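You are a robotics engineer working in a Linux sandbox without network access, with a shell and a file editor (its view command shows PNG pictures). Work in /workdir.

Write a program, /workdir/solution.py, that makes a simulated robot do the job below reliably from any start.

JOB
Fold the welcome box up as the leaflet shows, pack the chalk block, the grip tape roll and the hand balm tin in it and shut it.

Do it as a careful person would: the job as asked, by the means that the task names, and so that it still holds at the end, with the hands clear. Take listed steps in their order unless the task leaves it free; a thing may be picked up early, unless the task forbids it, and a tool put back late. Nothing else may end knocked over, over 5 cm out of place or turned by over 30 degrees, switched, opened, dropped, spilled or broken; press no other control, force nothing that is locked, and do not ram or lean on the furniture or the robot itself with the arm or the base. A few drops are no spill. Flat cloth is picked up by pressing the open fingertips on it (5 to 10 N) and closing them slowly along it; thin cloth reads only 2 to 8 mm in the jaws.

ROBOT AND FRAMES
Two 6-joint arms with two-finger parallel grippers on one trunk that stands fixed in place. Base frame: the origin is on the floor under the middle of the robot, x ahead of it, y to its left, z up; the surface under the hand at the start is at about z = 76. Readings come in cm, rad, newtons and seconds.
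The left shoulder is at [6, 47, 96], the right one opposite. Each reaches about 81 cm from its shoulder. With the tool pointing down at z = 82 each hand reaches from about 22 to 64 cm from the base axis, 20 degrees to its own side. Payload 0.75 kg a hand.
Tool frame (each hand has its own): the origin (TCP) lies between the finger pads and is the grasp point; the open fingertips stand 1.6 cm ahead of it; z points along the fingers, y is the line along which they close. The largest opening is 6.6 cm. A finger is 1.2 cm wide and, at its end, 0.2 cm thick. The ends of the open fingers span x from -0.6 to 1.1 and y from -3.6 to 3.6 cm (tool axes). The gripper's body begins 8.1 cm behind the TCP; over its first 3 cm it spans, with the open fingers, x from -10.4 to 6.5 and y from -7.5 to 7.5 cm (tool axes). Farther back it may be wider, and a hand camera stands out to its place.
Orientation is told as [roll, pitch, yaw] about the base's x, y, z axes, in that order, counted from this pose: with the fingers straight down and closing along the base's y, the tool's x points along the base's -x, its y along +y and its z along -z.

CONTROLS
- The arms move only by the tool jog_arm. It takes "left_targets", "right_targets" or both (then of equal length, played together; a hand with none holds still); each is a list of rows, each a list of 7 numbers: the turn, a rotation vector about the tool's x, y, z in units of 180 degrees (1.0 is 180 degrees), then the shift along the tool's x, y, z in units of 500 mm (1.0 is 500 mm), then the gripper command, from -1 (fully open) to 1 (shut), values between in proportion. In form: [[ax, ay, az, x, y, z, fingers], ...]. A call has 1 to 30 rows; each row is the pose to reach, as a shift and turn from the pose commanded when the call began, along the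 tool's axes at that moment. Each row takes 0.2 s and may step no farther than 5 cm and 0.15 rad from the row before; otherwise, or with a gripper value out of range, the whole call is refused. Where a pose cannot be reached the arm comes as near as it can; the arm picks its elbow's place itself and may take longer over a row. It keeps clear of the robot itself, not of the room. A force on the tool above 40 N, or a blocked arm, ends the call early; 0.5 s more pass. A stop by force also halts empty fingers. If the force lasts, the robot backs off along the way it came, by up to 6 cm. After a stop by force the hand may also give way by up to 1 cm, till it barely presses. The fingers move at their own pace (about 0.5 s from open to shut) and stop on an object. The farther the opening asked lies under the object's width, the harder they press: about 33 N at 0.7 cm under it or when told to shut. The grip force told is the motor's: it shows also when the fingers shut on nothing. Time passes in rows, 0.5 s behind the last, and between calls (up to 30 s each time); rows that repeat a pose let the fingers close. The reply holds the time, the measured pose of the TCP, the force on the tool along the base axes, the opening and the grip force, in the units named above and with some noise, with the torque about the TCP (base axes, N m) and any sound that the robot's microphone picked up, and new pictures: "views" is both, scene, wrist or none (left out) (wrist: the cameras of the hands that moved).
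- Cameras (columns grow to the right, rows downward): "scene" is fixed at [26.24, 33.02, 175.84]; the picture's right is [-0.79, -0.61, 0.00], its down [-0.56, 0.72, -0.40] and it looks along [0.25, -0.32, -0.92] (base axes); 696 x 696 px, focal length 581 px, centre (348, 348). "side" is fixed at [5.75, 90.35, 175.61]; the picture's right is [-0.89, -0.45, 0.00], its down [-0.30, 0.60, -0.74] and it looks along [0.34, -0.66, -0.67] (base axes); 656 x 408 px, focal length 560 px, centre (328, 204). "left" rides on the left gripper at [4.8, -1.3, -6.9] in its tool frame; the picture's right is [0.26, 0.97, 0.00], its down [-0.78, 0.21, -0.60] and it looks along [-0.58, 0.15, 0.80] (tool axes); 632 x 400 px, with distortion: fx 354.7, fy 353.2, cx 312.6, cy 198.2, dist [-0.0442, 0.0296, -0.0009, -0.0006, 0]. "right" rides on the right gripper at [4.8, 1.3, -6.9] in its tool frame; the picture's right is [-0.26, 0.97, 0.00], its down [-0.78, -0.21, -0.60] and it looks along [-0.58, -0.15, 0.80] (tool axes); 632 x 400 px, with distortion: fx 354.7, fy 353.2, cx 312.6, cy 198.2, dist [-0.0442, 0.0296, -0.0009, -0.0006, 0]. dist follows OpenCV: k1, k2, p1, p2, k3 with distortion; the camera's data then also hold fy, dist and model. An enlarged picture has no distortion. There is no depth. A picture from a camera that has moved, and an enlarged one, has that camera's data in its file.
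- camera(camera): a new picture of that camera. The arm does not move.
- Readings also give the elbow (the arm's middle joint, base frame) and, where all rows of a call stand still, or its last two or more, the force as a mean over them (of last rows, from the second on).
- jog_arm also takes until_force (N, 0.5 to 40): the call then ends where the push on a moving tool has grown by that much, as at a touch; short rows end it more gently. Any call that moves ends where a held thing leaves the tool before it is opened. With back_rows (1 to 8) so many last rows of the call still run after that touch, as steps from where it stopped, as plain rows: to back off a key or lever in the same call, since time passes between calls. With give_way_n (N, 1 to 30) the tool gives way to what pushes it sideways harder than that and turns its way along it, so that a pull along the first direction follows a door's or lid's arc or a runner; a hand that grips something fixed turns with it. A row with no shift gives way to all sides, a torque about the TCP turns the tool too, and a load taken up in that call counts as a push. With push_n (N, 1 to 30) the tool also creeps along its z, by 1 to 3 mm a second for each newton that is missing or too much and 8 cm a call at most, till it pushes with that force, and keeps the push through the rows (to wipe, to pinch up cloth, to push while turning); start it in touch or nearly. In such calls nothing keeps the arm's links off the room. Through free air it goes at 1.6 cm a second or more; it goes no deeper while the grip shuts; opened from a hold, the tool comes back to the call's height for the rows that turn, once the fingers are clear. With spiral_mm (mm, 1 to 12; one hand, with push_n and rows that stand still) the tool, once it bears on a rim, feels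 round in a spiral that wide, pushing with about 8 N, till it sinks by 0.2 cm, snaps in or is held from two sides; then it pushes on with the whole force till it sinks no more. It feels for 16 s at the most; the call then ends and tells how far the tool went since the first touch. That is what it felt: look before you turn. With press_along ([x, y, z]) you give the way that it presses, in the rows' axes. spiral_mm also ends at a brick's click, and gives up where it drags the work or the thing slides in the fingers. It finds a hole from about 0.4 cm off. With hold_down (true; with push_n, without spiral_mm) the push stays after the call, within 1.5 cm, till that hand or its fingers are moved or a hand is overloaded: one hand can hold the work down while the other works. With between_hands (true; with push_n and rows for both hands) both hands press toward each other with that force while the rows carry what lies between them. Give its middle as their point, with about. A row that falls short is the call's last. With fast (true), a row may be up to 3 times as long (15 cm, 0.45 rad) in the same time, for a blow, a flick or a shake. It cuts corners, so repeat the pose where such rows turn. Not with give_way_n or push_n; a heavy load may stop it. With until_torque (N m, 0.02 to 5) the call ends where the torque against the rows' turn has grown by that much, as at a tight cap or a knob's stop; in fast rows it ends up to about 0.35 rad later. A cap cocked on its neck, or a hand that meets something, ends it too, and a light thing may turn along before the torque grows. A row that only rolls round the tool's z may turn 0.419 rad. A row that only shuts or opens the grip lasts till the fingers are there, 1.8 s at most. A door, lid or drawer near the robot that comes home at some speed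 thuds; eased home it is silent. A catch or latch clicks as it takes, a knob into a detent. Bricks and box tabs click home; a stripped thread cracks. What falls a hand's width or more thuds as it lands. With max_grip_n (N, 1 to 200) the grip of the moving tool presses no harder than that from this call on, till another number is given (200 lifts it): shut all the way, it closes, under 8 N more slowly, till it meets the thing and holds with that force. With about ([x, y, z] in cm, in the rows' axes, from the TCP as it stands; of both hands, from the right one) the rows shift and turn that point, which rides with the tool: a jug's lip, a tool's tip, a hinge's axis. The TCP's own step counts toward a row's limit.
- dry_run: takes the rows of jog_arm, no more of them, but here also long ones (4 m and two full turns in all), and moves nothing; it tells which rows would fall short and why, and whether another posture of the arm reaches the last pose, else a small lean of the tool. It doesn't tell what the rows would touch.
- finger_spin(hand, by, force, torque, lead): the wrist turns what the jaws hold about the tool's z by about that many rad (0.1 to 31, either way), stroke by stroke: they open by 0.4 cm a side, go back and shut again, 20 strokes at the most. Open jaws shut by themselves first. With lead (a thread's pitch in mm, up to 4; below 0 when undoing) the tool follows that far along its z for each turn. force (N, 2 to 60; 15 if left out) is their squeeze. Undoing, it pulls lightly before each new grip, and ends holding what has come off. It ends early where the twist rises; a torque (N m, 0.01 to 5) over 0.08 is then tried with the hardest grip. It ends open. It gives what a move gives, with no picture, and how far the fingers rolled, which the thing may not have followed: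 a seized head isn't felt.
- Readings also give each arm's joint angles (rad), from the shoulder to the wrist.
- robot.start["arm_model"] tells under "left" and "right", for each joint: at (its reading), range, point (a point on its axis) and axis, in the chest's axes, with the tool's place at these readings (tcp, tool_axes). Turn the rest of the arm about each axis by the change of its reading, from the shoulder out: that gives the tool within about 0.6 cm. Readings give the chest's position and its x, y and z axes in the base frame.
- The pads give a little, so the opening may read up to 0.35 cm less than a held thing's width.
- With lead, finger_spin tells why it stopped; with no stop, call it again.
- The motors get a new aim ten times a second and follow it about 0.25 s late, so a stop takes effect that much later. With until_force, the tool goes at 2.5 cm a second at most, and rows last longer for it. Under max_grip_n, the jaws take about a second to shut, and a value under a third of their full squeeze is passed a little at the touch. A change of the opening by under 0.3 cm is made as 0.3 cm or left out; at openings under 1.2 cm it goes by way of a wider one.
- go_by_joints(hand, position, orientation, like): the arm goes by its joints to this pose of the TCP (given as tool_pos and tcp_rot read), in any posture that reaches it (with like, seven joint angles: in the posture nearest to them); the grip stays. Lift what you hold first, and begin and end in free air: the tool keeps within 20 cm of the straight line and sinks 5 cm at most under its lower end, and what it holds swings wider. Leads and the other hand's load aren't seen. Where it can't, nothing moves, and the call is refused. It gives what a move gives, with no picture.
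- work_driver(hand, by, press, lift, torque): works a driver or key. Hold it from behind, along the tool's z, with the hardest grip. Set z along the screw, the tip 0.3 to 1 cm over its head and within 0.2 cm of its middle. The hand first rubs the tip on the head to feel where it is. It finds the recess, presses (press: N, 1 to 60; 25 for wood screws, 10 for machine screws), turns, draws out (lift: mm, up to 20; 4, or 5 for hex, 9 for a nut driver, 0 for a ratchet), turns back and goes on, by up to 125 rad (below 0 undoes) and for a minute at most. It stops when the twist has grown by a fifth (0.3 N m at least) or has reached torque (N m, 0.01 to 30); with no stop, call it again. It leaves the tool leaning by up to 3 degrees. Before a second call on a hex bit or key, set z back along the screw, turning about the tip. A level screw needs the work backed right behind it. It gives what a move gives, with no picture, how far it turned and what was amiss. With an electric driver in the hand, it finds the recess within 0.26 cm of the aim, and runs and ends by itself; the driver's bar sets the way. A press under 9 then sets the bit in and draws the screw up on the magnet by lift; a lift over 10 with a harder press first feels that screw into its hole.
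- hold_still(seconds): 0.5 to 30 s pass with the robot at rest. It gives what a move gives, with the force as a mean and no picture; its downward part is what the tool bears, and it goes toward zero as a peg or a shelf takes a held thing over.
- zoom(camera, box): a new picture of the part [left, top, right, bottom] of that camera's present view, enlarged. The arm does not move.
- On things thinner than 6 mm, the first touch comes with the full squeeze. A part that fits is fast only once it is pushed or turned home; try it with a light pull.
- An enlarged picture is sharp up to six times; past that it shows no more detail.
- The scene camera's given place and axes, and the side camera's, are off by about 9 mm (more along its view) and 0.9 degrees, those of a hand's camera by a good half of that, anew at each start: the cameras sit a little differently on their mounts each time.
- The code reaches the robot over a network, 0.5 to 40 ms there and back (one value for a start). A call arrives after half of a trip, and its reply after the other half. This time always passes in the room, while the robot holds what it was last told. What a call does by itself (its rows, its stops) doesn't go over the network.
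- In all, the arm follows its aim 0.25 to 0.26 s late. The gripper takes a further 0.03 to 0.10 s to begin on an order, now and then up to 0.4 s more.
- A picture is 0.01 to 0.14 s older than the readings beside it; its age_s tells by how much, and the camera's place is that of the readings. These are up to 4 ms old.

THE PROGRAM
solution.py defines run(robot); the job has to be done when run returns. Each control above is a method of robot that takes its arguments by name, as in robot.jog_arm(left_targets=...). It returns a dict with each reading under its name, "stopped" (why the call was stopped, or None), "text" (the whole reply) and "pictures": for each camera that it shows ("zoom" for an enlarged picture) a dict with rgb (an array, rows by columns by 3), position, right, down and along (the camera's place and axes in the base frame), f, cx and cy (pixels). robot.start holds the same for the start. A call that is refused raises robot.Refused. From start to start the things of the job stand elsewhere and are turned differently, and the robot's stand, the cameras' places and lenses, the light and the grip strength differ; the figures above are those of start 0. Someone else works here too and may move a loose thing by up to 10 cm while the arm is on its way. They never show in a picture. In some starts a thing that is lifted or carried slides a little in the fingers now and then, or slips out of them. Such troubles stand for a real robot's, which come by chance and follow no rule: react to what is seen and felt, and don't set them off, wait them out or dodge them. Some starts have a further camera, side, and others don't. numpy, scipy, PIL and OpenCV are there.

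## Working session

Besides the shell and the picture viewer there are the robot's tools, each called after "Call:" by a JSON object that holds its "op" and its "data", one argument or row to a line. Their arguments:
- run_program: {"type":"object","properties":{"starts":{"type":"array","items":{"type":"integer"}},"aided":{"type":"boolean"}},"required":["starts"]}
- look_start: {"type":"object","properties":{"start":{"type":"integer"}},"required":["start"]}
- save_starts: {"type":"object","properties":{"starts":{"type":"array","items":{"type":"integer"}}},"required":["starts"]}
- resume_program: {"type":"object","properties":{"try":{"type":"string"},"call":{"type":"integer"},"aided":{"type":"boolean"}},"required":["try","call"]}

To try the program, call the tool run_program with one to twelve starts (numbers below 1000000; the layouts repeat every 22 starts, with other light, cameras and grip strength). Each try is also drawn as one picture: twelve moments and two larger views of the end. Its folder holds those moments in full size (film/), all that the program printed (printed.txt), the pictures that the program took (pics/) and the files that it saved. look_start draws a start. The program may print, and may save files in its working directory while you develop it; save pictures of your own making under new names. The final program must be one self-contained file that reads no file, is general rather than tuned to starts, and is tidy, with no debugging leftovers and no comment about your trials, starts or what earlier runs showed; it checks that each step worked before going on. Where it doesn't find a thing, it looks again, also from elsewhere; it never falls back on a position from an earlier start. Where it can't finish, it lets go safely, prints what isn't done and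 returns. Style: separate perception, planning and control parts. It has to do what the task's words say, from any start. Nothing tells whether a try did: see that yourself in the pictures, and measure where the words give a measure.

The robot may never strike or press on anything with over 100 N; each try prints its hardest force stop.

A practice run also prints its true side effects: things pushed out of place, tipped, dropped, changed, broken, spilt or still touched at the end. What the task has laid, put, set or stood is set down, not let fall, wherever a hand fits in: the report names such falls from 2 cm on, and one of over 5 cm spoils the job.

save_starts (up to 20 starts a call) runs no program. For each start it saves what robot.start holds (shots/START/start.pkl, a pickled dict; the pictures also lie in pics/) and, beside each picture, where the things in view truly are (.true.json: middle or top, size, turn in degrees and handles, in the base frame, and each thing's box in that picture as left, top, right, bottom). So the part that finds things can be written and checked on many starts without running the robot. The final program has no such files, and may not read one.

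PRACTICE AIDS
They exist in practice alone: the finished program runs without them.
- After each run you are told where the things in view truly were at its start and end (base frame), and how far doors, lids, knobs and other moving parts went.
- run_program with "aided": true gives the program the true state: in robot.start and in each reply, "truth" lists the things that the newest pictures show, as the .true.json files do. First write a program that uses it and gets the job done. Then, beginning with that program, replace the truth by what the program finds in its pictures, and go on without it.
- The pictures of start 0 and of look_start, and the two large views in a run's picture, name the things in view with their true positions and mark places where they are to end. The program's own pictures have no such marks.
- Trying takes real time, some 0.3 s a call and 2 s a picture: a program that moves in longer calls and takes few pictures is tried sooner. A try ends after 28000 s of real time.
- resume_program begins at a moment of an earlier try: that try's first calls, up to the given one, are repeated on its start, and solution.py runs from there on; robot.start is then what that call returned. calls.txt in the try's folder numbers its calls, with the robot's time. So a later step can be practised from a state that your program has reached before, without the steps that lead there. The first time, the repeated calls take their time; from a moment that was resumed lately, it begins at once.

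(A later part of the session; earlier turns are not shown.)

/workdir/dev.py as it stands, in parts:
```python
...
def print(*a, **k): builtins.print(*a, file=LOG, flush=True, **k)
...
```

View /workdir/v/m.png

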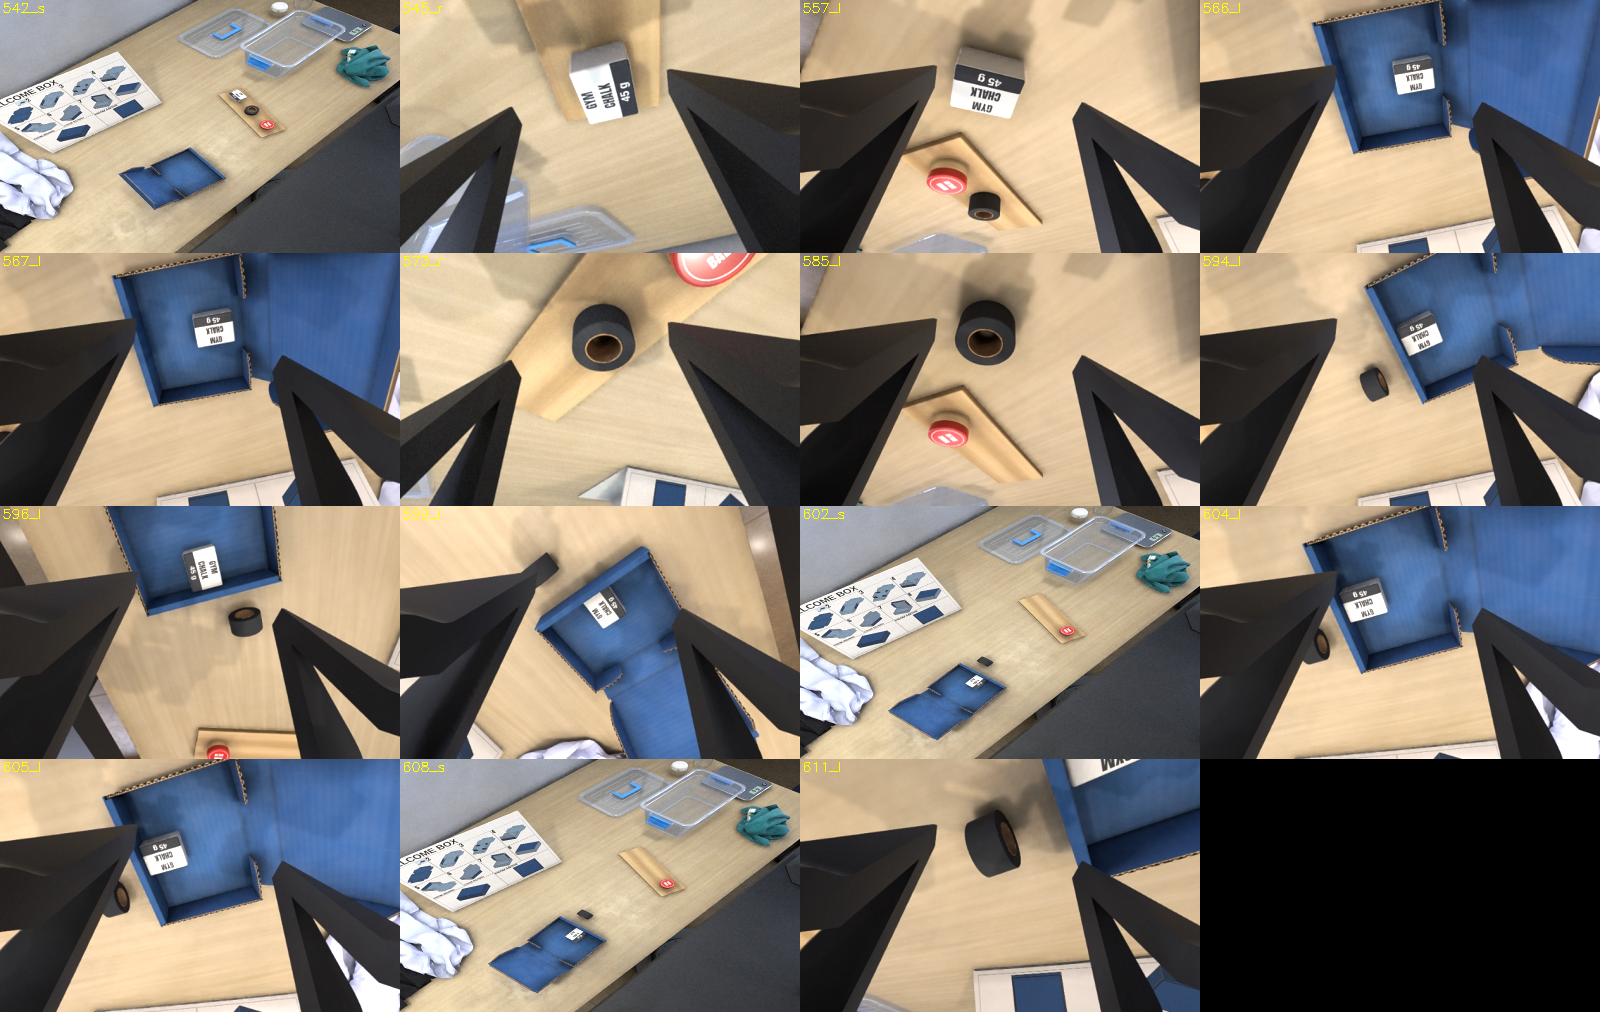

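```bash
cd /workdir && grep -n "^class \|^def \|    def " b_see.py c_plan.py e_job.py | cut -c1-140
```

```text
b_see.py:9:def sample(image, pixels, outside=0):
b_see.py:14:def fill(mask, corners):
b_see.py:19:class View:
b_see.py:22:    def __init__(self, picture):
b_see.py:35:    def project(self, pose, points):
b_see.py:39:    def hide_fingers(self, pose, tool, opening):
b_see.py:49:def borders(name):
b_see.py:59:def facets(name):
b_see.py:67:def border_points(name, step=0.4):
b_see.py:80:def in_front(corners, nearest=1.0):
b_see.py:91:def paint(view, pose, box, names, canvas=None):
b_see.py:114:class Outline:
b_see.py:117:    def __init__(self, view, pose, box, names):
b_see.py:140:    def drawn(self, view, pose, box):
b_see.py:151:def blue_ends(view, pixels, normals, radii):
b_see.py:167:def likeliest_bend(view, pose, box, choices):
b_see.py:175:class TableMap:
b_see.py:181:    def __init__(self, view, pose, height=TABLE):
b_see.py:188:    def stamp(cls, box, eye=None):
b_see.py:198:    def clutter(self, box):
b_see.py:207:    def near_edge(self):
b_see.py:214:    def find(self, box, turns, spread=np.inf):
b_see.py:229:def ramp(values, low, high):
b_see.py:233:def ring(inner, outer):
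b_see.py:240:class GoodsFinder:
b_see.py:245:    def __init__(self, view, pose):
b_see.py:263:    def spots(self, colours, near, spread, barred):
b_see.py:273:    def silhouette(self, corners, grown=0.0):
b_see.py:277:    def under(self, hull, image):
b_see.py:283:    def fitted(self, good, evidence):
b_see.py:285:        def covered(corners):
b_see.py:300:    def rims(self, good):
b_see.py:314:    def sharpened(self, good):
b_see.py:327:    def plausible(self, good):
b_see.py:334:    def find(self, name, near, spread, barred=(), fallen=False):
b_see.py:354:class Tracker:
b_see.py:360:    def __init__(self, models, box):
b_see.py:369:    def box(self):
b_see.py:372:    def box_of(self, state):
b_see.py:375:    def holding(self, state, box):
b_see.py:378:    def doubt(self, name):
b_see.py:382:    def expect(self, box, shift=0.0, loose=(), stirred=0.0):
b_see.py:392:    def lock(self, angles):
b_see.py:400:    def view_of(self, camera, picture, reply=None):
b_see.py:409:    def pose_of(self, view, state=None):
b_see.py:420:    def slopes(self, view, state, names, points, normals):
b_see.py:441:    def fit(self, view, guess, names, radii):
b_see.py:470:    def observe(self, view):
b_see.py:495:    def borne_out(self, names, least, share=0.55):
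c_plan.py:6:class Step:
c_plan.py:9:    def __init__(self, tip, axes, opening=None, force=(0.0, 0.0, 0.0)):
c_plan.py:12:    def shifted(self, shift, opening=None):
c_plan.py:15:    def withdrawn(self, distance, opening=None):
c_plan.py:18:    def using(self, opening=None, force=None):
c_plan.py:23:def ease(model, steps):
c_plan.py:34:def steps_in(plan):
c_plan.py:40:def easiest(model, choices, steps_of=steps_in, enough=0.3):
c_plan.py:48:def view_from(model, target, twist, distance, lean=0.0, roll=0.0, lowest=TABLE + 9):
c_plan.py:64:def slide_route(clutter, box, goal, shoulder):
c_plan.py:66:    def apart(point):
c_plan.py:85:class Jaws:
c_plan.py:88:    def __init__(self, box, name, facing, lean=0.0, along=0.0):
c_plan.py:93:    def towards(self, angle):
c_plan.py:97:    def middle(self, out, up, angle, opening, force=(0, 0, 0)):
c_plan.py:103:    def inner(self, out, up, angle, gap, opening=None, force=(0, 0, 0)):
c_plan.py:115:class Flap:
c_plan.py:118:    def __init__(self, name, width):
c_plan.py:121:    def point(self, angle, radius=None, outside=0.0):
c_plan.py:132:def firmness(jaws, shoulder, pinching):
c_plan.py:141:def pinch(jaws, flap, start, overhang=0.0, firm=FIRM, dip=0.0):
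c_plan.py:157:def sweep(jaws, flap, start, top, firm=FIRM):
c_plan.py:160:    def face(angle, radius=None):
c_plan.py:163:    def rolled(angle, deep):
c_plan.py:200:def stances(box, names, leans=(0, -12, 12, -24, 24)):
c_plan.py:204:def sweeping(jaws):
c_plan.py:208:def easiest_stance(model, box, names, pinching=False):
c_plan.py:216:def holding_up(jaws, start):
c_plan.py:219:    def corner(angle):
c_plan.py:230:def from_the_front(box, tilt, lean):
c_plan.py:235:def prodding(point, push, axes, force=0.0):
c_plan.py:240:def rolled_wall(box, angle, front=90):
c_plan.py:245:def pressing_over(box, tilt, lean):
c_plan.py:255:def squeezing(box, jaws):
c_plan.py:268:def dragging(route, shoulder):
c_plan.py:275:def towing(route, name, facing):
c_plan.py:283:def ear_sweep(box, name, facing, start, top):
c_plan.py:291:    def pose(finger, force):
c_plan.py:298:    def finger_at(angle, clear):
c_plan.py:314:def pinning(box, tilt, inward=0.0):
c_plan.py:322:def lifting(box, facing, lean):
c_plan.py:325:    def holding(back, lid, opening=0):
c_plan.py:330:    def path(*corners):
c_plan.py:338:def cupping(box, facing, lean):
c_plan.py:343:    def face(back, lid, radius):
c_plan.py:357:def lowered(box, lag):
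c_plan.py:364:def touching(box, tilt, y, z, force=0.0, downward=False):
c_plan.py:371:def tucking(box, tilt, lever):
c_plan.py:384:def gripping(place, facing, tilt):
c_plan.py:390:def carrying(start, place, facing, height, grip_facing, tilt, opening):
c_plan.py:397:def toppling(good, facing, start, end):
c_plan.py:400:    def holding(tilt, lift):
c_plan.py:408:def room_at(points, goods, box):
c_plan.py:417:def grasps(model, good, others, box, tilts):
c_plan.py:434:def over_box(box, good):
c_plan.py:438:def packed(box, good):
c_plan.py:443:def slot_for(box, name, others):
c_plan.py:455:def handover_place(clutter, box, taken, shoulders):
e_job.py:6:class Lookout:
e_job.py:12:    def __init__(self, robot):
e_job.py:19:    def box(self):
e_job.py:23:    def clear_height(self):
e_job.py:26:    def view(self, camera, reply=None):
e_job.py:29:    def overview(self):
e_job.py:34:    def view_by(self, hand, pose):
e_job.py:39:    def survey(self):
e_job.py:49:    def calibrate(self, hand, target):
e_job.py:58:    def inspect(self, target, *names, lean=10):
e_job.py:74:    def approach(self, hand, step, distance):
e_job.py:78:    def relocate(self):
e_job.py:83:    def others(self, name):
e_job.py:86:    def sight(self, view, name, near, spread, barred=()):
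e_job.py:99:    def seek(self, *names, doubted=()):
e_job.py:123:class Job(Lookout):
e_job.py:125:    def tow(self, name, x, y, yaw):
e_job.py:138:    def drag_nearer(self):
e_job.py:149:    def keep_at(self, x, y, yaw, slack):
e_job.py:161:    def stroke(self, setting, stroke, pinching=False, dwell=0):
e_job.py:182:    def fold_flap(self, name, least, top, dwell=8, place=None):
e_job.py:211:    def fold_ear(self, name, least, top, dwell=0):
e_job.py:222:    def find_blank(self):
e_job.py:229:    def fold_sides(self):
e_job.py:241:    def fold_ears(self):
e_job.py:247:    def fold_front(self):
e_job.py:253:    def roll_over(self):
e_job.py:272:    def press_inner_wall(self):
e_job.py:300:    def seat_tabs(self, jaws, anew=False):
e_job.py:320:    def fold_lid_flaps(self):
e_job.py:325:    def pin_down(self):
e_job.py:339:    def raise_back(self):
e_job.py:367:    def topple(self, hand, good):
e_job.py:377:    def carry(self, hand, name, tilts, place, facing, height):
e_job.py:407:    def pack(self, name):
e_job.py:429:    def pack_all(self):
e_job.py:434:    def shut(self):
e_job.py:453:    def lower_lid(self, lever):
e_job.py:493:    def recover(self):
e_job.py:501:    def attempt(self, stage):
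e_job.py:514:    def withdraw(self):
e_job.py:521:    def note(self, what, camera='left'):
e_job.py:525:def run(robot):
```

```bash
cd /workdir && sed -n '1,160p;365,432p;490,545p' e_job.py
```

```text
# ----------------------------------------------------------------------------------------------
# Control: looking
# ----------------------------------------------------------------------------------------------

class Lookout:
    """Takes the cameras to where they are needed, and keeps what is known of the box and the goods."""

    VIEWS = {'left': ((0, 10, 0), (-90, 5, 30), (90, 5, -30), (0, -15, 0), (-90, 5, -30), (90, 5, 30), (0, 30, 0)),
             'right': ((0, -15, 0), (-90, 5, 45), (90, 5, -45), (-45, -15, 30), (45, -15, -30), (0, -35, 0))}

    def __init__(self, robot):
        self.robot = robot
        self.left, self.right = Hand(robot, 'left'), Hand(robot, 'right')
        self.tracker = Tracker({'left': self.left.model, 'right': self.right.model}, Box(45, 20, 0))
        self.clutter, self.table_edge, self.goods, self.fallen = None, None, {}, set()

    @property
    def box(self):
        return self.tracker.box

    @property
    def clear_height(self):
        return max(self.box.height + 3, TABLE + 9)

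    def view(self, camera, reply=None):
        return self.tracker.view_of(camera, self.robot.camera(camera=camera)['pictures'][camera], reply)

    def overview(self):
        self.left.park()
        self.right.park()
        return self.view('scene')

    def view_by(self, hand, pose):
        (self.right if hand is self.left else self.left).park()
        hand.travel(pose, self.clear_height, wait=1)
        return self.view(hand.name, hand.reply)

    def survey(self):
        """Finds the flat blank, and what else is on the table. Returns the view from above."""
        for _ in range(3):
            view = self.overview()
            self.tracker.expect(TableMap(view, view.given).find(self.box, np.arange(-180, 180, 4.0)))
            if self.tracker.observe(view):
                break
        self.clutter = TableMap(view, self.tracker.pose_of(view)).clutter(self.box)
        return view

    def calibrate(self, hand, target):
        """Looks at the box from many sides, which shows how far the hand truly is from where it is read."""
        seen = 0
        for twist, lean, roll in self.VIEWS[hand.name]:
            pose = view_from(hand.model, self.box.at(*target), twist, 24, lean, roll, self.box.height + 3)
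            seen += bool(pose) and self.tracker.observe(self.view_by(hand, pose))
        if seen < 2:
            raise Trouble('the %s hand does not make out the box' % hand.name)

    def inspect(self, target, *names, lean=10):
        """Looks at a point of the box, from ever other places, until the box and these creases are made out."""
        hand, seen = self.left, False
        local = (target - self.box.origin) @ self.box.axes
        for twist in (0, -80, 80, None, 0, -40, 40, -120):
            if twist is None:
                seen = seen or self.relocate()
                continue
            pose = view_from(hand.model, self.box.at(*local), twist, 26, lean, lowest=self.box.height + 3)
            if pose and self.tracker.observe(self.view_by(hand, pose)):
                seen = True
                if all(self.tracker.doubt(name) < 2 for name in names):
                    return
        if not seen or any(self.tracker.doubt(name) > 5 for name in names):
            raise Trouble('the box is not made out')

    def approach(self, hand, step, distance):
        """Stops short of a step and looks from there, since an arm's errors are known best in a posture that it looked from."""
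        self.tracker.observe(self.view_by(hand, step.withdrawn(distance, OPEN)))

    def relocate(self):
        """Seeks the box all round where it should be; tells whether it is found."""
        self.tracker.expect(self.box, 7.0, stirred=2.0)
        return self.tracker.observe(self.overview())

    def others(self, name):
        return [good for good in self.goods.values() if good.name != name]

    def sight(self, view, name, near, spread, barred=()):
        """Seeks a good in a picture, but not where another one is, and notes where it is. Unless it stays near where it
        was, it may lie on the board or on the table."""
        finder = GoodsFinder(view, self.tracker.pose_of(view))
        terms = spread, [*barred, *(other.place for other in self.others(name))], name in self.fallen
        good = finder.find(name, near, *terms)
        if good and name in self.goods and (over_box(self.box, good) or norm(good.place - near) > 2.5):
            level = TABLE + (CARD if over_box(self.box, good) else BOARD / 2 * (near[2] > TABLE))
            good = finder.find(name, np.append(near[:2], level), *terms)
        if good:
            self.goods[name] = good
        return good

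    def seek(self, *names, doubted=()):
        """Finds goods where they were last, or else anywhere that an arm reaches: from above, then with each hand.
        What the view from above shows at a doubted place is passed over."""
        overview = self.overview()
        for name in names:
            near = self.goods[name].place if name in self.goods else np.array([42.0, -5.0, TABLE + BOARD])
            spots = ((self.right, *near[:2]), (self.left, *self.box.origin[:2]), (self.right, 36, -8), (self.right, 52, -12),
                     (self.left, 36, 8), (self.left, 52, 12))
            poses = [(hand, view_from(hand.model, np.array([max(x, 36), y, TABLE]), 0, 32, lowest=self.box.height + 3))
                     for hand, x, y in spots]
            if not self.sight(overview, name, near, 28, doubted) and not any(
                    self.sight(self.view_by(hand, pose), name, near, 28) for hand, pose in poses if pose):
                raise Trouble('the %s is not found' % name)


# ----------------------------------------------------------------------------------------------
# Control: the job
# ----------------------------------------------------------------------------------------------

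SIDES = 'left side', 'right side'
EARS = 'left front ear', 'left back ear', 'right front ear', 'right back ear'
LOCKED = {'front': 89.5, 'top': 88, 'inner': 92, 'left side': 89.3, 'right side': 89.3, 'left front ear': 90, 'right front ear': 90}


class Job(Lookout):

    def tow(self, name, x, y, yaw):
        """Takes the box by a side wall, which that also stands up, and slides it to about this place."""
        hand = self.left
        route = [self.box] + slide_route(self.clutter, self.box, self.box.moved(x, y, yaw), hand.model.shoulder)
        setting, held = easiest(hand.model, [towing(route, name, facing) for facing in (1, -1)], lambda plan: plan[1])
        hand.travel(setting[0], self.box.height + 2)
        hand.follow(setting[1:], pace=1.5)
        hand.follow(held[:1], wait=3, max_grip_n=20)
        hand.follow(held[1:], pace=1.5)
        hand.let_go(2.4, 5)
        self.tracker.expect(route[-1], 1.5, stirred=2.0)
        self.inspect(self.box.at(0, 3))

    def drag_nearer(self):
        hand, box = self.left, self.box
        nearer = box.origin + 8 * unit((hand.model.shoulder - box.origin) * [1, 1, 0])
        route = [box] + slide_route(self.clutter, box, box.moved(*nearer[:2], box.yaw), hand.model.shoulder)
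        setting, along = dragging(route, hand.model.shoulder)
        hand.travel(setting[0], box.height + 5)
        hand.follow(setting[1:] + along, wait=1)
        hand.let_go(OPEN, 4)
        self.tracker.expect(route[-1], 3.0, stirred=1.0)
        self.inspect(self.box.at(0, 3))

    def keep_at(self, x, y, yaw, slack):
        """Tows the box to this place unless it is within so many cm of it. The more it may stray, the further it is kept
        from the table's edge."""
        nearest = self.table_edge + 7 + slack / 2
        x = max(x, nearest + 3)
        for _ in range(2):
            astray = norm(self.box.origin[:2] - (x, y)) + abs(wrap(self.box.yaw - yaw)) / 4
            if astray <= slack and self.box.origin[0] > nearest:
                return
            self.tow(max(SIDES, key=lambda name: min(self.box.angles[name], 65)), x, y, yaw)
            slack += 4

            raise Trouble('the back wall does not stay up')

    def topple(self, hand, good):
        """Lays a good flat that stands on its rim, with its top up if the arm can do that."""
        ways = (0, -20, 42), (180, 42, -20), (180, -20, 42), (0, 42, -20)
        setting, turning = easiest(hand.model, [toppling(good, good.yaw + twist, *tilts) for twist, *tilts in ways], enough=0.1)
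        hand.travel(setting[0], self.clear_height)
        if hand.follow(setting[1:], wait=1) and hand.grip(0, wait=6, max_grip_n=15):
            hand.follow(turning, wait=1)
        self.note('toppled', hand.name)
        hand.let_go(OPEN, 7)

    def carry(self, hand, name, tilts, place, facing, height):
        """Looks at a good from close by, takes it and sets it down at a place; one that stands on its rim is only laid flat.
        Tells whether it was set down."""
        was = self.goods[name]
        way = easiest(hand.model, grasps(hand.model, was, self.others(name), self.box, tilts),
                      lambda way: carrying(was.place, place, facing, height, *way), 0.15)
        good = self.sight(self.view_by(hand, carrying(was.place, place, facing, height, *way)[0]), name, was.place, 12)
        if good is None or norm(good.place - was.place) > 2.5:
            return False
        if good.on_rim:
            self.topple(hand, good)
            return False
        turned, opening = wrap(4 * (good.yaw - was.yaw)) / 4 * (name == CHALK), way[2]
        _, held, above, laid = carrying(good.place, place, facing, height, way[0] + turned, *way[1:])
        hand.follow([held.withdrawn(5, opening), held.using(opening)], wait=1)
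        width = 4.0 if name == CHALK else 4.5
        if hand.lag[2] < 0.8 and hand.grip(0, wait=6, max_grip_n=15) and hand.gap > width - 0.4:
            self.note('taken', hand.name)
            self.goods[name] = Good(name, *(good.place + place) / 2)
            if hand.travel(above, above.tip[2]) and hand.gap > 2.0 and hand.follow([laid], pace=0.8, wait=1):
                hand.settle(laid)
                self.note('laid', hand.name)
                self.goods[name], opening = Good(name, *place, facing + 90 * (hand.gap > 4.4)), hand.gap + 1.0
                hand.grip(opening)
                hand.let_go(opening, 7)
                return True
        self.fallen.add(name)
        hand.let_go(opening, 7)
        return False

    def pack(self, name):
        """The left hand packs a good; what lies beyond its reach the right hand brings nearer first."""
        left, right = self.left, self.right
        for _ in range(8):
            good, others = self.goods[name], self.others(name)
            if packed(self.box, good):
                return
            if max(ease(left.model, [gripping(good.place, *way[:2]).withdrawn(back) for back in (0, 8)])
                   for way in grasps(left.model, good, others, self.box, (10, 25))) < 0.12:
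                spot = handover_place(self.clutter, self.box, others + [good], (left.model.shoulder, right.model.shoulder))
                if self.carry(right, name, (10, 20, 30, 40), spot, atan2d(*(spot - left.model.shoulder)[1::-1]) + 90, 4.6):
                    continue
            else:
                slot = slot_for(self.box, name, [other for other in others if over_box(self.box, other)])
                if self.carry(left, name, (10, 18, 25), slot, self.box.yaw, 5.6):
                    self.tracker.expect(self.box, 0.5, stirred=1.0)
                    self.inspect(self.box.at(0, 1))
                    if self.sight(self.view('left', left.reply), name, slot, 9):
                        continue
            self.seek(name, doubted=[good.place] * (self.goods[name] is good))
        raise Trouble('the %s is not in the box' % name)

    def pack_all(self):
        self.seek(TIN, ROLL, CHALK)
        for name in (CHALK, ROLL, TIN):
            self.pack(name)
        left.let_go(OPEN, 12)
        right.follow([right.meant.shifted(3 * UP), press[0].withdrawn(8)])

    def recover(self):
        """Lets go of everything and finds out afresh how the box lies."""
        for hand in (self.left, self.right):
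            if not hand.parked and hand.aim:
                hand.let_go(min(hand.gap + 1.5, OPEN))
        self.tracker.expect(self.box, 1.5, stirred=4.0)
        self.inspect(self.box.at(0, 0))

    def attempt(self, stage):
        """Does a stage of the job, beginning it again after trouble; returns what kept it from being done, if anything."""
        trouble = None
        for _ in range(3):
            try:
                if trouble and self.clutter is not None:
                    self.recover()
                return stage()
            except (Trouble, self.robot.Refused) as new:
                trouble = new
                self.note('TROUBLE %s' % new)
        return trouble

    def withdraw(self):
        for hand in (self.left, self.right):
            with contextlib.suppress(Trouble, self.robot.Refused):
                if not hand.parked and hand.aim and hand.squeeze > 3:
                    hand.let_go(OPEN)
                hand.park()

    def note(self, what, camera='left'):
        pass


def run(robot):
    job = Job(robot)
    stages = [('finding the blank', job.find_blank), ('folding up the sides', job.fold_sides),
              ('folding in the ears', job.fold_ears), ('folding up the front wall', job.fold_front),
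              ('rolling the inner wall over', job.roll_over), ("creasing the lid's wings and flap", job.fold_lid_flaps),
              ('folding up the back wall', job.raise_back), ('packing the goods', job.pack_all), ('shutting the box', job.shut)]
    while stages:
        trouble = job.attempt(stages[0][1])
        if trouble:
            print('Stopped, as %s. Not done: %s.' % (trouble, '; '.join(what for what, _ in stages)))
            break
        stages.pop(0)
    job.withdraw()
```

```bash
cd /workdir && sed -n '228,510p' b_see.py
```

```text
def ramp(values, low, high):
    return np.clip((values - low) / (high - low), 0, 1).astype('f4')


def ring(inner, outer):
    """Weights that take the mean of the table's cells between two radii."""
    away = np.hypot(*(np.indices((25, 25)) - 12)) * TableMap.CELL
    cells = ((away >= inner) & (away <= outer)).astype('f4')
    return cells / cells.sum()


class GoodsFinder:
    """Finds the goods in a picture by their colours, which it measures against the wood of the table, and by their edges."""

    RIMS = {CHALK: ((1, 0), (1, 1)), ROLL: ((1, 0), (1, 1), (0.55, 1)), TIN: ((0.96, 0), (1, 0.55), (0.97, 1), (0.84, 1))}

    def __init__(self, view, pose):
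        self.view, self.pose = view, pose
        self.cells = view.project(pose, np.dstack([TableMap.PLACES, np.full(TableMap.SHAPE, TABLE + 3)]))
        smooth = cv2.GaussianBlur(view.rgb.astype('f4'), (0, 0), 0.8)
        logs, self.tones = np.log(smooth + 6), np.log(smooth + 25)
        tint = np.dstack([logs[..., 0] - logs[..., 1], logs[..., 1] - logs[..., 2], logs[..., 1]])
        table = sample(tint, self.cells)[np.linalg.norm(TableMap.PLACES - (42, 0), axis=2) < 28]
        wood = table[(table[:, 0] > 0.02) & (table[:, 0] < 0.3) & (table[:, 1] > 0.12) & (table[:, 2] > 4.4)]
        usual = np.percentile(wood, 30, axis=0) if len(wood) > 30 else (0.11, 0.23, 5.0)
        red, yellow, light = np.moveaxis(tint - usual, 2, 0)
        self.shown = 1 - view.hidden.astype('f4')
        crimson = ramp(red - 0.8 * yellow, 0.15, 0.3) * ramp(red, 0.08, 0.16) * self.shown
        other = self.shown - crimson
        grey = ramp(yellow, -0.05, -0.12) * ramp(view.blue, BLUE + 0.02, BLUE - 0.06) * other
        black = ramp(light + np.clip(4 * yellow + 0.5, 0, 0.4), -0.5, -0.8) * ramp(view.blue, BLUE + 0.1, BLUE) * other
        self.marks = {CHALK: grey * (1 - black) / 0.6, ROLL: black / 0.8, TIN: crimson / 0.7}
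        self.bodies = {CHALK: grey, ROLL: black, TIN: np.maximum(crimson, 0.6 * grey * (1 - black))}

    def spots(self, colours, near, spread, barred):
        """Where these colours stand out from what is round them, the likeliest first, but not at the barred places."""
        marks = sample(colours, self.cells)
        score = np.minimum(cv2.filter2D(marks, -1, ring(0, 2.1)), 1.1) - 2 * cv2.filter2D(marks, -1, ring(4.2, 5.7))
        score -= 0.3 * (np.linalg.norm(TableMap.PLACES - near[:2], axis=2) / spread) ** 4
        peaks = (score > 0.25) & (score == cv2.dilate(score, np.ones((11, 11), np.uint8)))
        for place in barred:
            peaks &= np.linalg.norm(TableMap.PLACES - place[:2], axis=2) > 2.8
        return TableMap.PLACES[peaks][np.argsort(-score[peaks])[:3]]

    def silhouette(self, corners, grown=0.0):
        corners = corners + grown / 2.3 * (corners - corners.mean(0)) * (1, 1, 0)
        return cv2.convexHull(self.view.project(self.pose, corners).astype('f4'))[:, 0]

    def under(self, hull, image):
        """The sum of an image's values under a silhouette."""
        low, high = np.clip([hull.min(0), hull.max(0) + 2], 0, image.shape[::-1]).astype(int)
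        part = image[low[1]:high[1], low[0]:high[0]]
        return part[fill(np.zeros(part.shape, np.uint8), hull - low) > 0].sum() if part.size else 0.0

    def fitted(self, good, evidence):
        """How much evidence the good and its top cover once it is shifted and turned for the most, and that good."""
        def covered(corners):
            foot, top = corners.reshape(2, -1, 3)
            upper = np.r_[top, (foot + top) / 2] if good.on_rim else top
            return sum(self.under(self.silhouette(part), evidence) for part in (corners, upper))

        best = covered(good.corners)
        ways = [(x, y, 0) for x in (-1, 0, 1) for y in (-1, 0, 1) if x or y] + [(0, 0, 20), (0, 0, -20)] * (not good.round)
        for step in (0.5, 0.5, 0.5, 0.25, 0.25, 0.12, 0.12, 0.06):
            for x, y, yaw in step * np.array(ways):
                other = good.moved((x, y, 0), yaw)
                merit = covered(other.corners)
                if merit > best:
                    best, good = merit, other
        return best, good

    def rims(self, good):
        """Points on those of the good's rims that the camera sees, and their normals in the picture."""
        foot, top = good.corners.reshape(2, -1, 3)
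        facing = (self.pose[0] - top[0]) @ (top[0] - foot[0]) > 0
        shares = (0.5,) if len(foot) > 4 else np.linspace(0.1, 0.9, 6)
        points, alongs = [], []
        for size, level in self.RIMS[good.name]:
            loop = foot.mean(0) + size * (foot - foot.mean(0)) + level * (top - foot)
            for a, b in zip(loop, np.roll(loop, -1, 0)):
                if level == facing or (size > 0.9 and ((a + b) / 2 - loop.mean(0)) @ (self.pose[0] - a) > 0):
                    points += [a + share * (b - a) for share in shares]
                    alongs += [np.subtract(*self.view.project(self.pose, np.array([a, b])))] * len(shares)
        return np.array(points), np.array([unit([y, -x]) for x, y in alongs])

    def sharpened(self, good):
        """How sharp the picture's edges are under the good's rims once it is shifted and turned for the most, and that good."""
        shifts = np.c_[(np.indices((51, 51)).reshape(2, -1).T - 25) * 0.08, np.zeros(51 * 51)]
        best = -np.inf, good
        for yaw in (0,) if good.round else np.arange(-15, 16, 2.5):
            points, normals = self.rims(good.moved(0, yaw))
            pixels = self.view.project(self.pose, points + shifts[:, None])
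            steps = np.linalg.norm(sample(self.tones, pixels + 1.3 * normals) - sample(self.tones, pixels - 1.3 * normals), axis=2)
            merits = (steps / (steps + 0.4) * sample(self.shown, pixels)).mean(1) - 0.02 * np.square(shifts).sum(1)
            if merits.max() > best[0]:
                best = merits.max(), good.moved(shifts[merits.argmax()], yaw)
        return best

    def plausible(self, good):
        """Whether the good's silhouette is in view, filled by its colours, and not part of a larger patch of them."""
        body, hull, wider = self.bodies[good.name], self.silhouette(good.corners), self.silhouette(good.corners, 1.2)
        size, rim = cv2.contourArea(hull), cv2.contourArea(wider) - cv2.contourArea(hull)
        return (self.under(hull, self.shown) > 0.75 * size and self.under(hull, body) > 0.35 * size
                and self.under(wider, body) - self.under(hull, body) < 0.3 * rim)

    def find(self, name, near, spread, barred=(), fallen=False):
        """The good, sought within about the spread of a place and standing at its level, or None. A round one that has
        fallen may stand on its rim, and the tin may show its grey bottom."""
        colours = np.maximum(self.marks[name], self.marks[CHALK] * (fallen and name == TIN))
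        evidence = 2 * self.bodies[name] - self.shown
        stances = {0: range(0, 180, 45) if name == CHALK else (0,)}
        if fallen and name != CHALK:
            stances.update({90: range(0, 360, 45), 180: (0,)})
        for spot in self.spots(colours, near, spread, barred):
            sight, found = np.append(spot, TABLE + 3) - self.pose[0], []
            middle = self.pose[0] + sight * (near[2] + 1.8 - self.pose[0][2]) / sight[2]
            for tumble, yaws in stances.items():
                fits = [self.fitted(Good(name, *middle[:2], near[2], yaw, tumble), evidence) for yaw in yaws]
                sharpness, good = self.sharpened(max(fits, key=lambda fit: fit[0])[1])
                found += [(sharpness, good)] * bool(sharpness > (0.28 if fallen else 0.33) and self.plausible(good))
            if found:
                return max(found, key=lambda fit: fit[0])[1]
        return None


class Tracker:
    """One estimate, with its covariance, of the cameras' and the arms' errors and of the box."""

    PARTS = {'left': slice(0, 18), 'right': slice(18, 36), 'scene': slice(36, 42)}
    POSE, ANGLES, SIZE = slice(42, 45), slice(45, 45 + len(FLAPS)), 45 + len(FLAPS)

    def __init__(self, models, box):
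        self.models = models
        joints, mount = [0.03, 0.02, 0.02, 0.06, 0.04, 0.04], [0.45] * 3 + [0.007] * 3
        spread = (joints + [0.01, 0.01, 0.3, 0.005, 0.005, 1e-4] + mount + joints + [0.5, 0.5, 0.3, 0.005, 0.005, 0.01]
                  + mount + [0.9] * 3 + [0.015] * 3 + [2.0, 2.0, 4.0] + [0.05] * len(FLAPS))
        self.state, self.cover = self.holding(np.zeros(self.SIZE), box), np.diag(np.square(spread))
        self.support, self.strayed, self.loose, self.locked = {}, 0.0, [], ()

    @property
    def box(self):
        return self.box_of(self.state)

    def box_of(self, state):
        return Box(*state[self.POSE], dict(zip(FLAPS, state[self.ANGLES])))

    def holding(self, state, box):
        return np.r_[state[:self.POSE.start], box.origin[:2], box.yaw, [box.angles[name] for name in FLAPS]]

    def doubt(self, name):
        i = self.ANGLES.start + FLAPS.index(name)
        return math.sqrt(self.cover[i, i])

    def expect(self, box, shift=0.0, loose=(), stirred=0.0):
        """The box should now be like this, give or take a shift and a little at each crease. Each loose entry
        names creases that bend together, and the least and the most that they may stand at."""
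        self.state, self.strayed = self.holding(self.state, box), math.hypot(self.strayed, shift)
        self.loose += [entry for entry in loose if entry not in self.loose]
        unknown = [name for names, _, _ in loose for name in names]
        more = [10 if name in unknown else 0 if name in self.locked else stirred if box.angles[name] > 3 else stirred / 5
                for name in FLAPS]
        self.cover += np.diag(np.square([0.0] * self.POSE.start + [shift, shift, 3 * shift] + more))

    def lock(self, angles):
        """These creases are held fast from now on."""
        self.state, self.locked = self.holding(self.state, self.box.bent(angles)), tuple(angles)
        self.loose = [entry for entry in self.loose if entry[0][0] not in angles]
        for name in angles:
            i = self.ANGLES.start + FLAPS.index(name)
            self.cover[i], self.cover[:, i], self.cover[i, i] = 0, 0, 0.5 ** 2

    def view_of(self, camera, picture, reply=None):
        """A picture, ready for use, with the joints at which a hand's camera took it."""
        view = View(picture)
        view.camera, view.joints = camera, None
        if camera in self.models:
            view.joints = self.models[camera].picture_joints(picture, reply)
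            view.hide_fingers(self.pose_of(view), self.models[camera].tool(view.joints), reply[camera + '_grip_width'])
        return view

    def pose_of(self, view, state=None):
        """Where the camera truly stood; a longer state ends with a wobble of this one picture."""
        state = self.state if state is None else state
        error = state[self.PARTS[view.camera]]
        if view.joints is None:
            place, axes = view.given[0] + error[:3], turn(error[3:]) @ view.given[1]
        else:
            place, axes = self.models[view.camera].camera(view.joints, error)
        wobble = state[self.SIZE:] if len(state) > self.SIZE else np.zeros(6)
        return place + wobble[:3], turn(wobble[3:]) @ axes

    def slopes(self, view, state, names, points, normals):
        """How far each point moves along its normal in the picture for a change of each part of the state."""
        box, pose = self.box_of(state), self.pose_of(view, state)
        local = (points - pose[0]) @ pose[1]
        depth = np.maximum(local[:, 2:], 0.1)
        pull = np.c_[normals, -(normals * local[:, :2]).sum(1, keepdims=True) / depth] * view.focal[0] / depth
        pull = pull @ pose[1].T
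        by_camera = -np.c_[pull, np.cross(points - pose[0], pull)]
        slopes = np.zeros((len(points), self.SIZE + 6))
        slopes[:, self.SIZE:] = by_camera
        for i in range(self.PARTS[view.camera].start, self.PARTS[view.camera].stop):
            place, axes = self.pose_of(view, state + 1e-4 * (np.arange(len(state)) == i))
            small = axes @ pose[1].T
            slopes[:, i] = by_camera @ np.r_[place - pose[0], small[2, 1], small[0, 2], small[1, 0]] / 1e-4
        slopes[:, self.POSE] = np.c_[pull[:, :2], np.radians(np.cross(points - box.origin, pull)[:, 2])]
        for i, flap in enumerate(FLAPS, self.ANGLES.start):
            carried = np.isin(names, carried_by([flap]))
            pivot, axis, _ = box.crease(flap)
            slopes[carried, i] = np.radians(np.cross(points[carried] - pivot, pull[carried]) @ axis)
        return slopes

    def fit(self, view, guess, names, radii):
        """Draws the estimate, from a guess, onto these panels' borders, seeking them within ever fewer pixels."""
        prior, state = np.r_[guess[:self.SIZE], np.zeros(6)], np.r_[guess, np.zeros(6)][:self.SIZE + 6]
        prior[:self.POSE.start] = self.state[:self.POSE.start]
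        cover = np.diag(np.r_[np.zeros(self.SIZE), [0.03 ** 2] * 3, [0.0015 ** 2] * 3])
        cover[:self.SIZE, :self.SIZE] = self.cover
        known = np.linalg.inv(cover)
        for i, widest in enumerate(radii):
            pose, box = self.pose_of(view, state), self.box_of(state)
            if i % 2 == 0:
                outline = Outline(view, pose, box, names)
            if not len(outline.names):
                return state, self.cover, {}
            points, pixels, normals = outline.drawn(view, pose, box)
            slopes = self.slopes(view, state, outline.names, points, normals)
            radius = np.minimum(3 + 3 * np.sqrt(((slopes @ cover) * slopes).sum(1)), widest)
            offsets, found = blue_ends(view, pixels, normals, radius)
            scale, change = np.maximum(radius / 5, 0.7), np.zeros(len(state))
            for _ in range(5):
                weights = found / (4 * (scale ** 2 + (offsets - slopes @ change) ** 2))
                system = known + slopes.T @ (slopes * weights[:, None])
                change = np.linalg.solve(system, slopes.T @ (weights * offsets) - known @ (state - prior))
            state = state + change
        shown = (sample(view.hidden, np.stack([pixels - 4 * normals, pixels + 4 * normals], 1), 1) == 0).all(1)
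        met = shown & found & (np.abs(offsets - slopes @ change) < 1.5)
        self.drawing = pixels, shown, met
        return state, np.linalg.inv(system)[:self.SIZE, :self.SIZE], {
            name: np.array([met[outline.names == name].sum(), shown[outline.names == name].sum()]) for name in PANELS}

    def observe(self, view):
        """Takes a picture in if the estimate can be made to explain it, and tells whether. Loose creases that it
        doesn't show stay loose."""
        guess, radii = self.state, (45, 32, 22, 14, 9, 6, 4, 3)
        if self.strayed > 0.7:
            turns = np.arange(-1, 1.01, 0.1) * 9 * self.strayed
            guess = self.holding(guess, TableMap(view, self.pose_of(view)).find(self.box, turns, self.strayed))
        if self.loose:
            moving = carried_by([name for names, _, _ in self.loose for name in names])
            guess, radii = self.fit(view, guess, [name for name in PANELS if name not in moving], radii)[0], radii[4:]
            ranges = [np.arange(least, most + 1, 2.5 * len(self.loose) / len(names)) for names, least, most in self.loose]
            choices = [{name: angle for (names, _, _), angle in zip(self.loose, angles) for name in names}
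                       for angles in itertools.product(*ranges)]
            box = self.box_of(guess)
            guess[:self.SIZE] = self.holding(guess, box.bent(likeliest_bend(view, self.pose_of(view, guess), box, choices)))
        state, cover, self.support = self.fit(view, guess, list(PANELS), radii)
        if not self.borne_out(PANELS, 30) or not all(self.borne_out(carried_by(names), 0) for names, _, _ in self.loose):
            return False
        self.loose = [entry for entry in self.loose if not self.borne_out(carried_by(entry[0]), 6)]
        self.state, self.cover, self.strayed = state[:self.SIZE], cover, 0.0
        self.expect(self.box, loose=self.loose)
        for hand, model in self.models.items():
            model.error = self.state[self.PARTS[hand]].copy()
        return True

    def borne_out(self, names, least, share=0.55):
        """Whether the last picture showed so many points, and such a share, of these panels' borders where the estimate
        has them."""
        met, shown = sum((self.support.get(name, 0) for name in names), np.zeros(2))
        return met >= max(least, share * shown)
```

```bash
cd /workdir && sed -n '382,475p' c_plan.py; grep -n "class Good" -A62 a_geo.py; sed -n '526,540p' runs/105_start132/calls.txt
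```

```text
def gripping(place, facing, tilt):
    """The jaws, closing level and tilted to point that way, round a good whose underside is at this place."""
    axes = about(UP, facing) @ about([0, 1, 0], -tilt) @ DOWN
    return Step(place + 0.75 * UP + 0.6 * sind(tilt) * heading(facing), axes, 0)


def carrying(start, place, facing, height, grip_facing, tilt, opening):
    """The steps from which a good is looked at, at which it is taken, to which it is carried, and at which it is laid."""
    held, laid = gripping(start, grip_facing, tilt), gripping(place, facing, tilt)
    return (held.withdrawn(8, opening).shifted(3 * held.axes[:, 0]), held, laid.shifted((TABLE + height - place[2]) * UP),
            laid.using(force=-2 * UP))


def toppling(good, facing, start, end):
    """The jaws take a good that stands on its rim and turn it from one tilt to another, so that it comes to lie flat.
    Returns the steps to the good, and those of the turn."""
    def holding(tilt, lift):
        axes = gripping(good.place, facing, tilt).axes
        return Step(good.corners.mean(0) + lift * UP + 0.7 * axes[:, 2], axes, 0)

    around = holding(start, 0).using(OPEN)
    return [around.withdrawn(7), around], [holding(start, 0.7), holding(end, 0.7), holding(end, 0)]


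def room_at(points, goods, box):
    """How far each point on the table is from the nearest of the goods and from the box's walls."""
    local = np.abs((points - box.origin[:2]) @ box.axes[:2, :2]) - (8.65, 6.9)
    room = np.where(local.max(-1) < 0, -local.max(-1), np.linalg.norm(np.maximum(local, 0), axis=-1)) - 0.4
    for good in goods:
        room = np.minimum(room, np.linalg.norm(points - good.place[:2], axis=-1) - (2.9 if good.name == CHALK else 2.35))
    return room


def grasps(model, good, others, box, tilts):
    """The ways to take a good, each a facing, a tilt and an opening; those that leave the fingers room come first."""
    boxed = over_box(box, good)
    outward, most = (box.yaw, 45) if boxed else (atan2d(*(good.place - model.shoulder)[1::-1]), 135)
    if good.name == CHALK:
        sides = sorted(((wrap(good.yaw + 90 * k - outward), 4.0 + k % 2) for k in range(4)),
                       key=lambda side: abs(side[0]) + 30 * side[1])
    else:
        sides = [(twist, 4.7) for twist in (0, 30, -30, 60, -60, 90, -90)]
    ways = []
    for facing, width in [(outward + twist, width) for twist, width in sides if abs(twist) <= most]:
        opening = min(width + (1.4 if boxed else 2.5), OPEN)
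        fingers = good.place[:2] + np.outer((-1, 1), heading(facing + 90)[:2]) * (opening / 2 + 0.5)
        ways += [(min(room_at(fingers, others, box).min(), 1.0), (facing, tilt, opening)) for tilt in tilts]
    return [way for room, way in ways if room > max(ways)[0] - 0.3]


def over_box(box, good):
    return bool((np.abs((good.place - box.origin) @ box.axes)[:2] < (8.65, 7.16)).all())


def packed(box, good):
    """Whether a good lies flat, and so far inside the box that the lid's wings and flap pass it."""
    return not good.on_rim and bool((np.abs((good.corners - box.at(0, 0.7)) @ box.axes)[:, :2].max(0) < (7.6, 5.6)).all())


def slot_for(box, name, others):
    """The place on the box's floor nearest to the good's own at which it keeps clear of the others."""
    own = {CHALK: (0.0, 2.9), ROLL: (4.6, -1.3), TIN: (-4.6, -1.3)}[name]
    spots = np.array([(x, y) for x in np.linspace(-4.6, 4.6, 47) for y in np.arange(-1.3, 3.2, 0.2) if y < 1.2 or abs(x) < 1.3])
    places = np.array([box.at(x, y, CARD) for x, y in spots])
    cost = np.linalg.norm(spots - own, axis=1)
    for good in others:
        outline = cv2.convexHull(good.corners[:, :2].astype('f4'))
        cost += [20 * max(3.15 + cv2.pointPolygonTest(outline, place[:2].tolist(), True), 0) ** 2 for place in places]
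    return places[cost.argmin()]


def handover_place(clutter, box, taken, shoulders):
    """A bare spot of the table, away from the box and from these goods, that both arms reach."""
    places = TableMap.PLACES
    far = np.max([np.linalg.norm(places - shoulder[:2], axis=2) for shoulder in shoulders], 0)
    behind = (places - box.origin[:2]) @ box.axes[:2, 1] > -7
    cost = (far + 40 * cv2.filter2D(clutter, -1, ring(0, 5)) + 5 * np.maximum(6.5 - room_at(places, taken, box), 0)
            + 5 * np.maximum(33 - places[..., 0], 0) + 50 * behind)
    return np.append(places[np.unravel_index(cost.argmin(), cost.shape)], TABLE)
193:class Good:
194-    """A thing to be packed: the place under its middle, how it is turned, and how far it has tumbled over that way."""
195-
196-    SHAPES = {CHALK: (mirrored([(2.5, -2.0), (2.5, 2.0)]), 2.8), ROLL: (circle(2.25), 2.5), TIN: (circle(2.35), 2.4)}
197-
198-    def __init__(self, name, x, y, z, yaw=0.0, tumble=0):
199-        self.name, self.place, self.yaw, self.tumble = name, np.array([x, y, z], float), yaw, tumble
200-
201-    @property
202-    def on_rim(self):
203-        return self.tumble == 90
204-
205-    @property
206-    def round(self):
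207-        return self.name != CHALK and not self.on_rim
208-
209-    def moved(self, shift, degrees=0.0):
210-        return Good(self.name, *self.place + shift, self.yaw + degrees, self.tumble)
211-
212-    @property
213-    def corners(self):
214-        outline, height = self.SHAPES[self.name]
215-        corners = np.array([(x, y, z) for z in (-height / 2, height / 2) for x, y in outline])
216-        corners = corners @ (about(UP, self.yaw) @ about([0, 1, 0], self.tumble)).T
217-        return corners - corners[:, 2].min() * UP + self.place
218-
219-
220-# ----------------------------------------------------------------------------------------------
221-# Model of an arm. A pose is that of the point between the fingertips, where they truly are.
222-# ----------------------------------------------------------------------------------------------
223-
224-DOWN = np.diag([-1.0, 1.0, -1.0])
225-TIP = np.array([0.27, 0.0, 1.6])
226-OPEN = 6.6
227-
228-
229-def spin_y(a):
230-    c, s = math.cos(a), math.sin(a)
231-    return np.array([[c, 0, s], [0, 1, 0], [-s, 0, c]])
232-
233-
234-def spin_z(a):
235-    c, s = math.cos(a), math.sin(a)
236-    return np.array([[c, -s, 0], [s, c, 0], [0, 0, 1]])
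237-
238-
239-def picture_pose(picture):
240-    left, _, right = np.linalg.svd(np.column_stack([picture['right'], picture['down'], picture['along']]))
241-    return np.array(picture['position'], float), left @ right
242-
243-
244-class ArmModel:
245-    """Kinematics of one arm, with the errors of its joint zeros, of its foot and of its camera mount."""
246-
247-    UPPER, KINK, FORE, HAND = math.hypot(30, 6), math.atan2(6, 30), 30.0, 20.0
248-    STIFFNESS = np.array([77.0, 130.0, 300.0, 50.0, 60.0, 40.0])  # N m / rad
249-    WORK = np.array([42.0, 10.0, TABLE])
250-
251-    def __init__(self, hand, start):
252-        given = start['arm_model'][hand]
253-        self.hand, self.side = hand, -1 if hand == 'left' else 1
254-        self.shoulder = np.array([6.0, -47.0 * self.side, 96.0])
255-        self.range = np.delete(np.array(given['range'], float), 2, 0)
526 1383.2 s jog_arm
527 1385.7 s jog_arm
528 1385.8 s camera
529 1389.0 s jog_arm
530 1392.1 s jog_arm
531 1395.4 s jog_arm
532 1397.7 s jog_arm
533 1399.4 s jog_arm
534 1401.6 s jog_arm
535 1403.5 s jog_arm
536 1406.4 s jog_arm
537 1406.4 s camera
538 1410.7 s jog_arm
539 1410.7 s camera
540 1417.3 s jog_arm
```

```bash
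cd /workdir; cat > solution.py <<'E'
def run(robot):
    s = robot.start
    print(s['stopped'], s['left_tool_pos'], s['left_wrist_force'], s['left_grip_width'])
    for camera in ('scene', 'left'):
        r = robot.camera(camera=camera)
    for thing in robot.camera(camera='scene')['truth']:
        print(str(thing)[:160])
E
```

```text
(no output)
```

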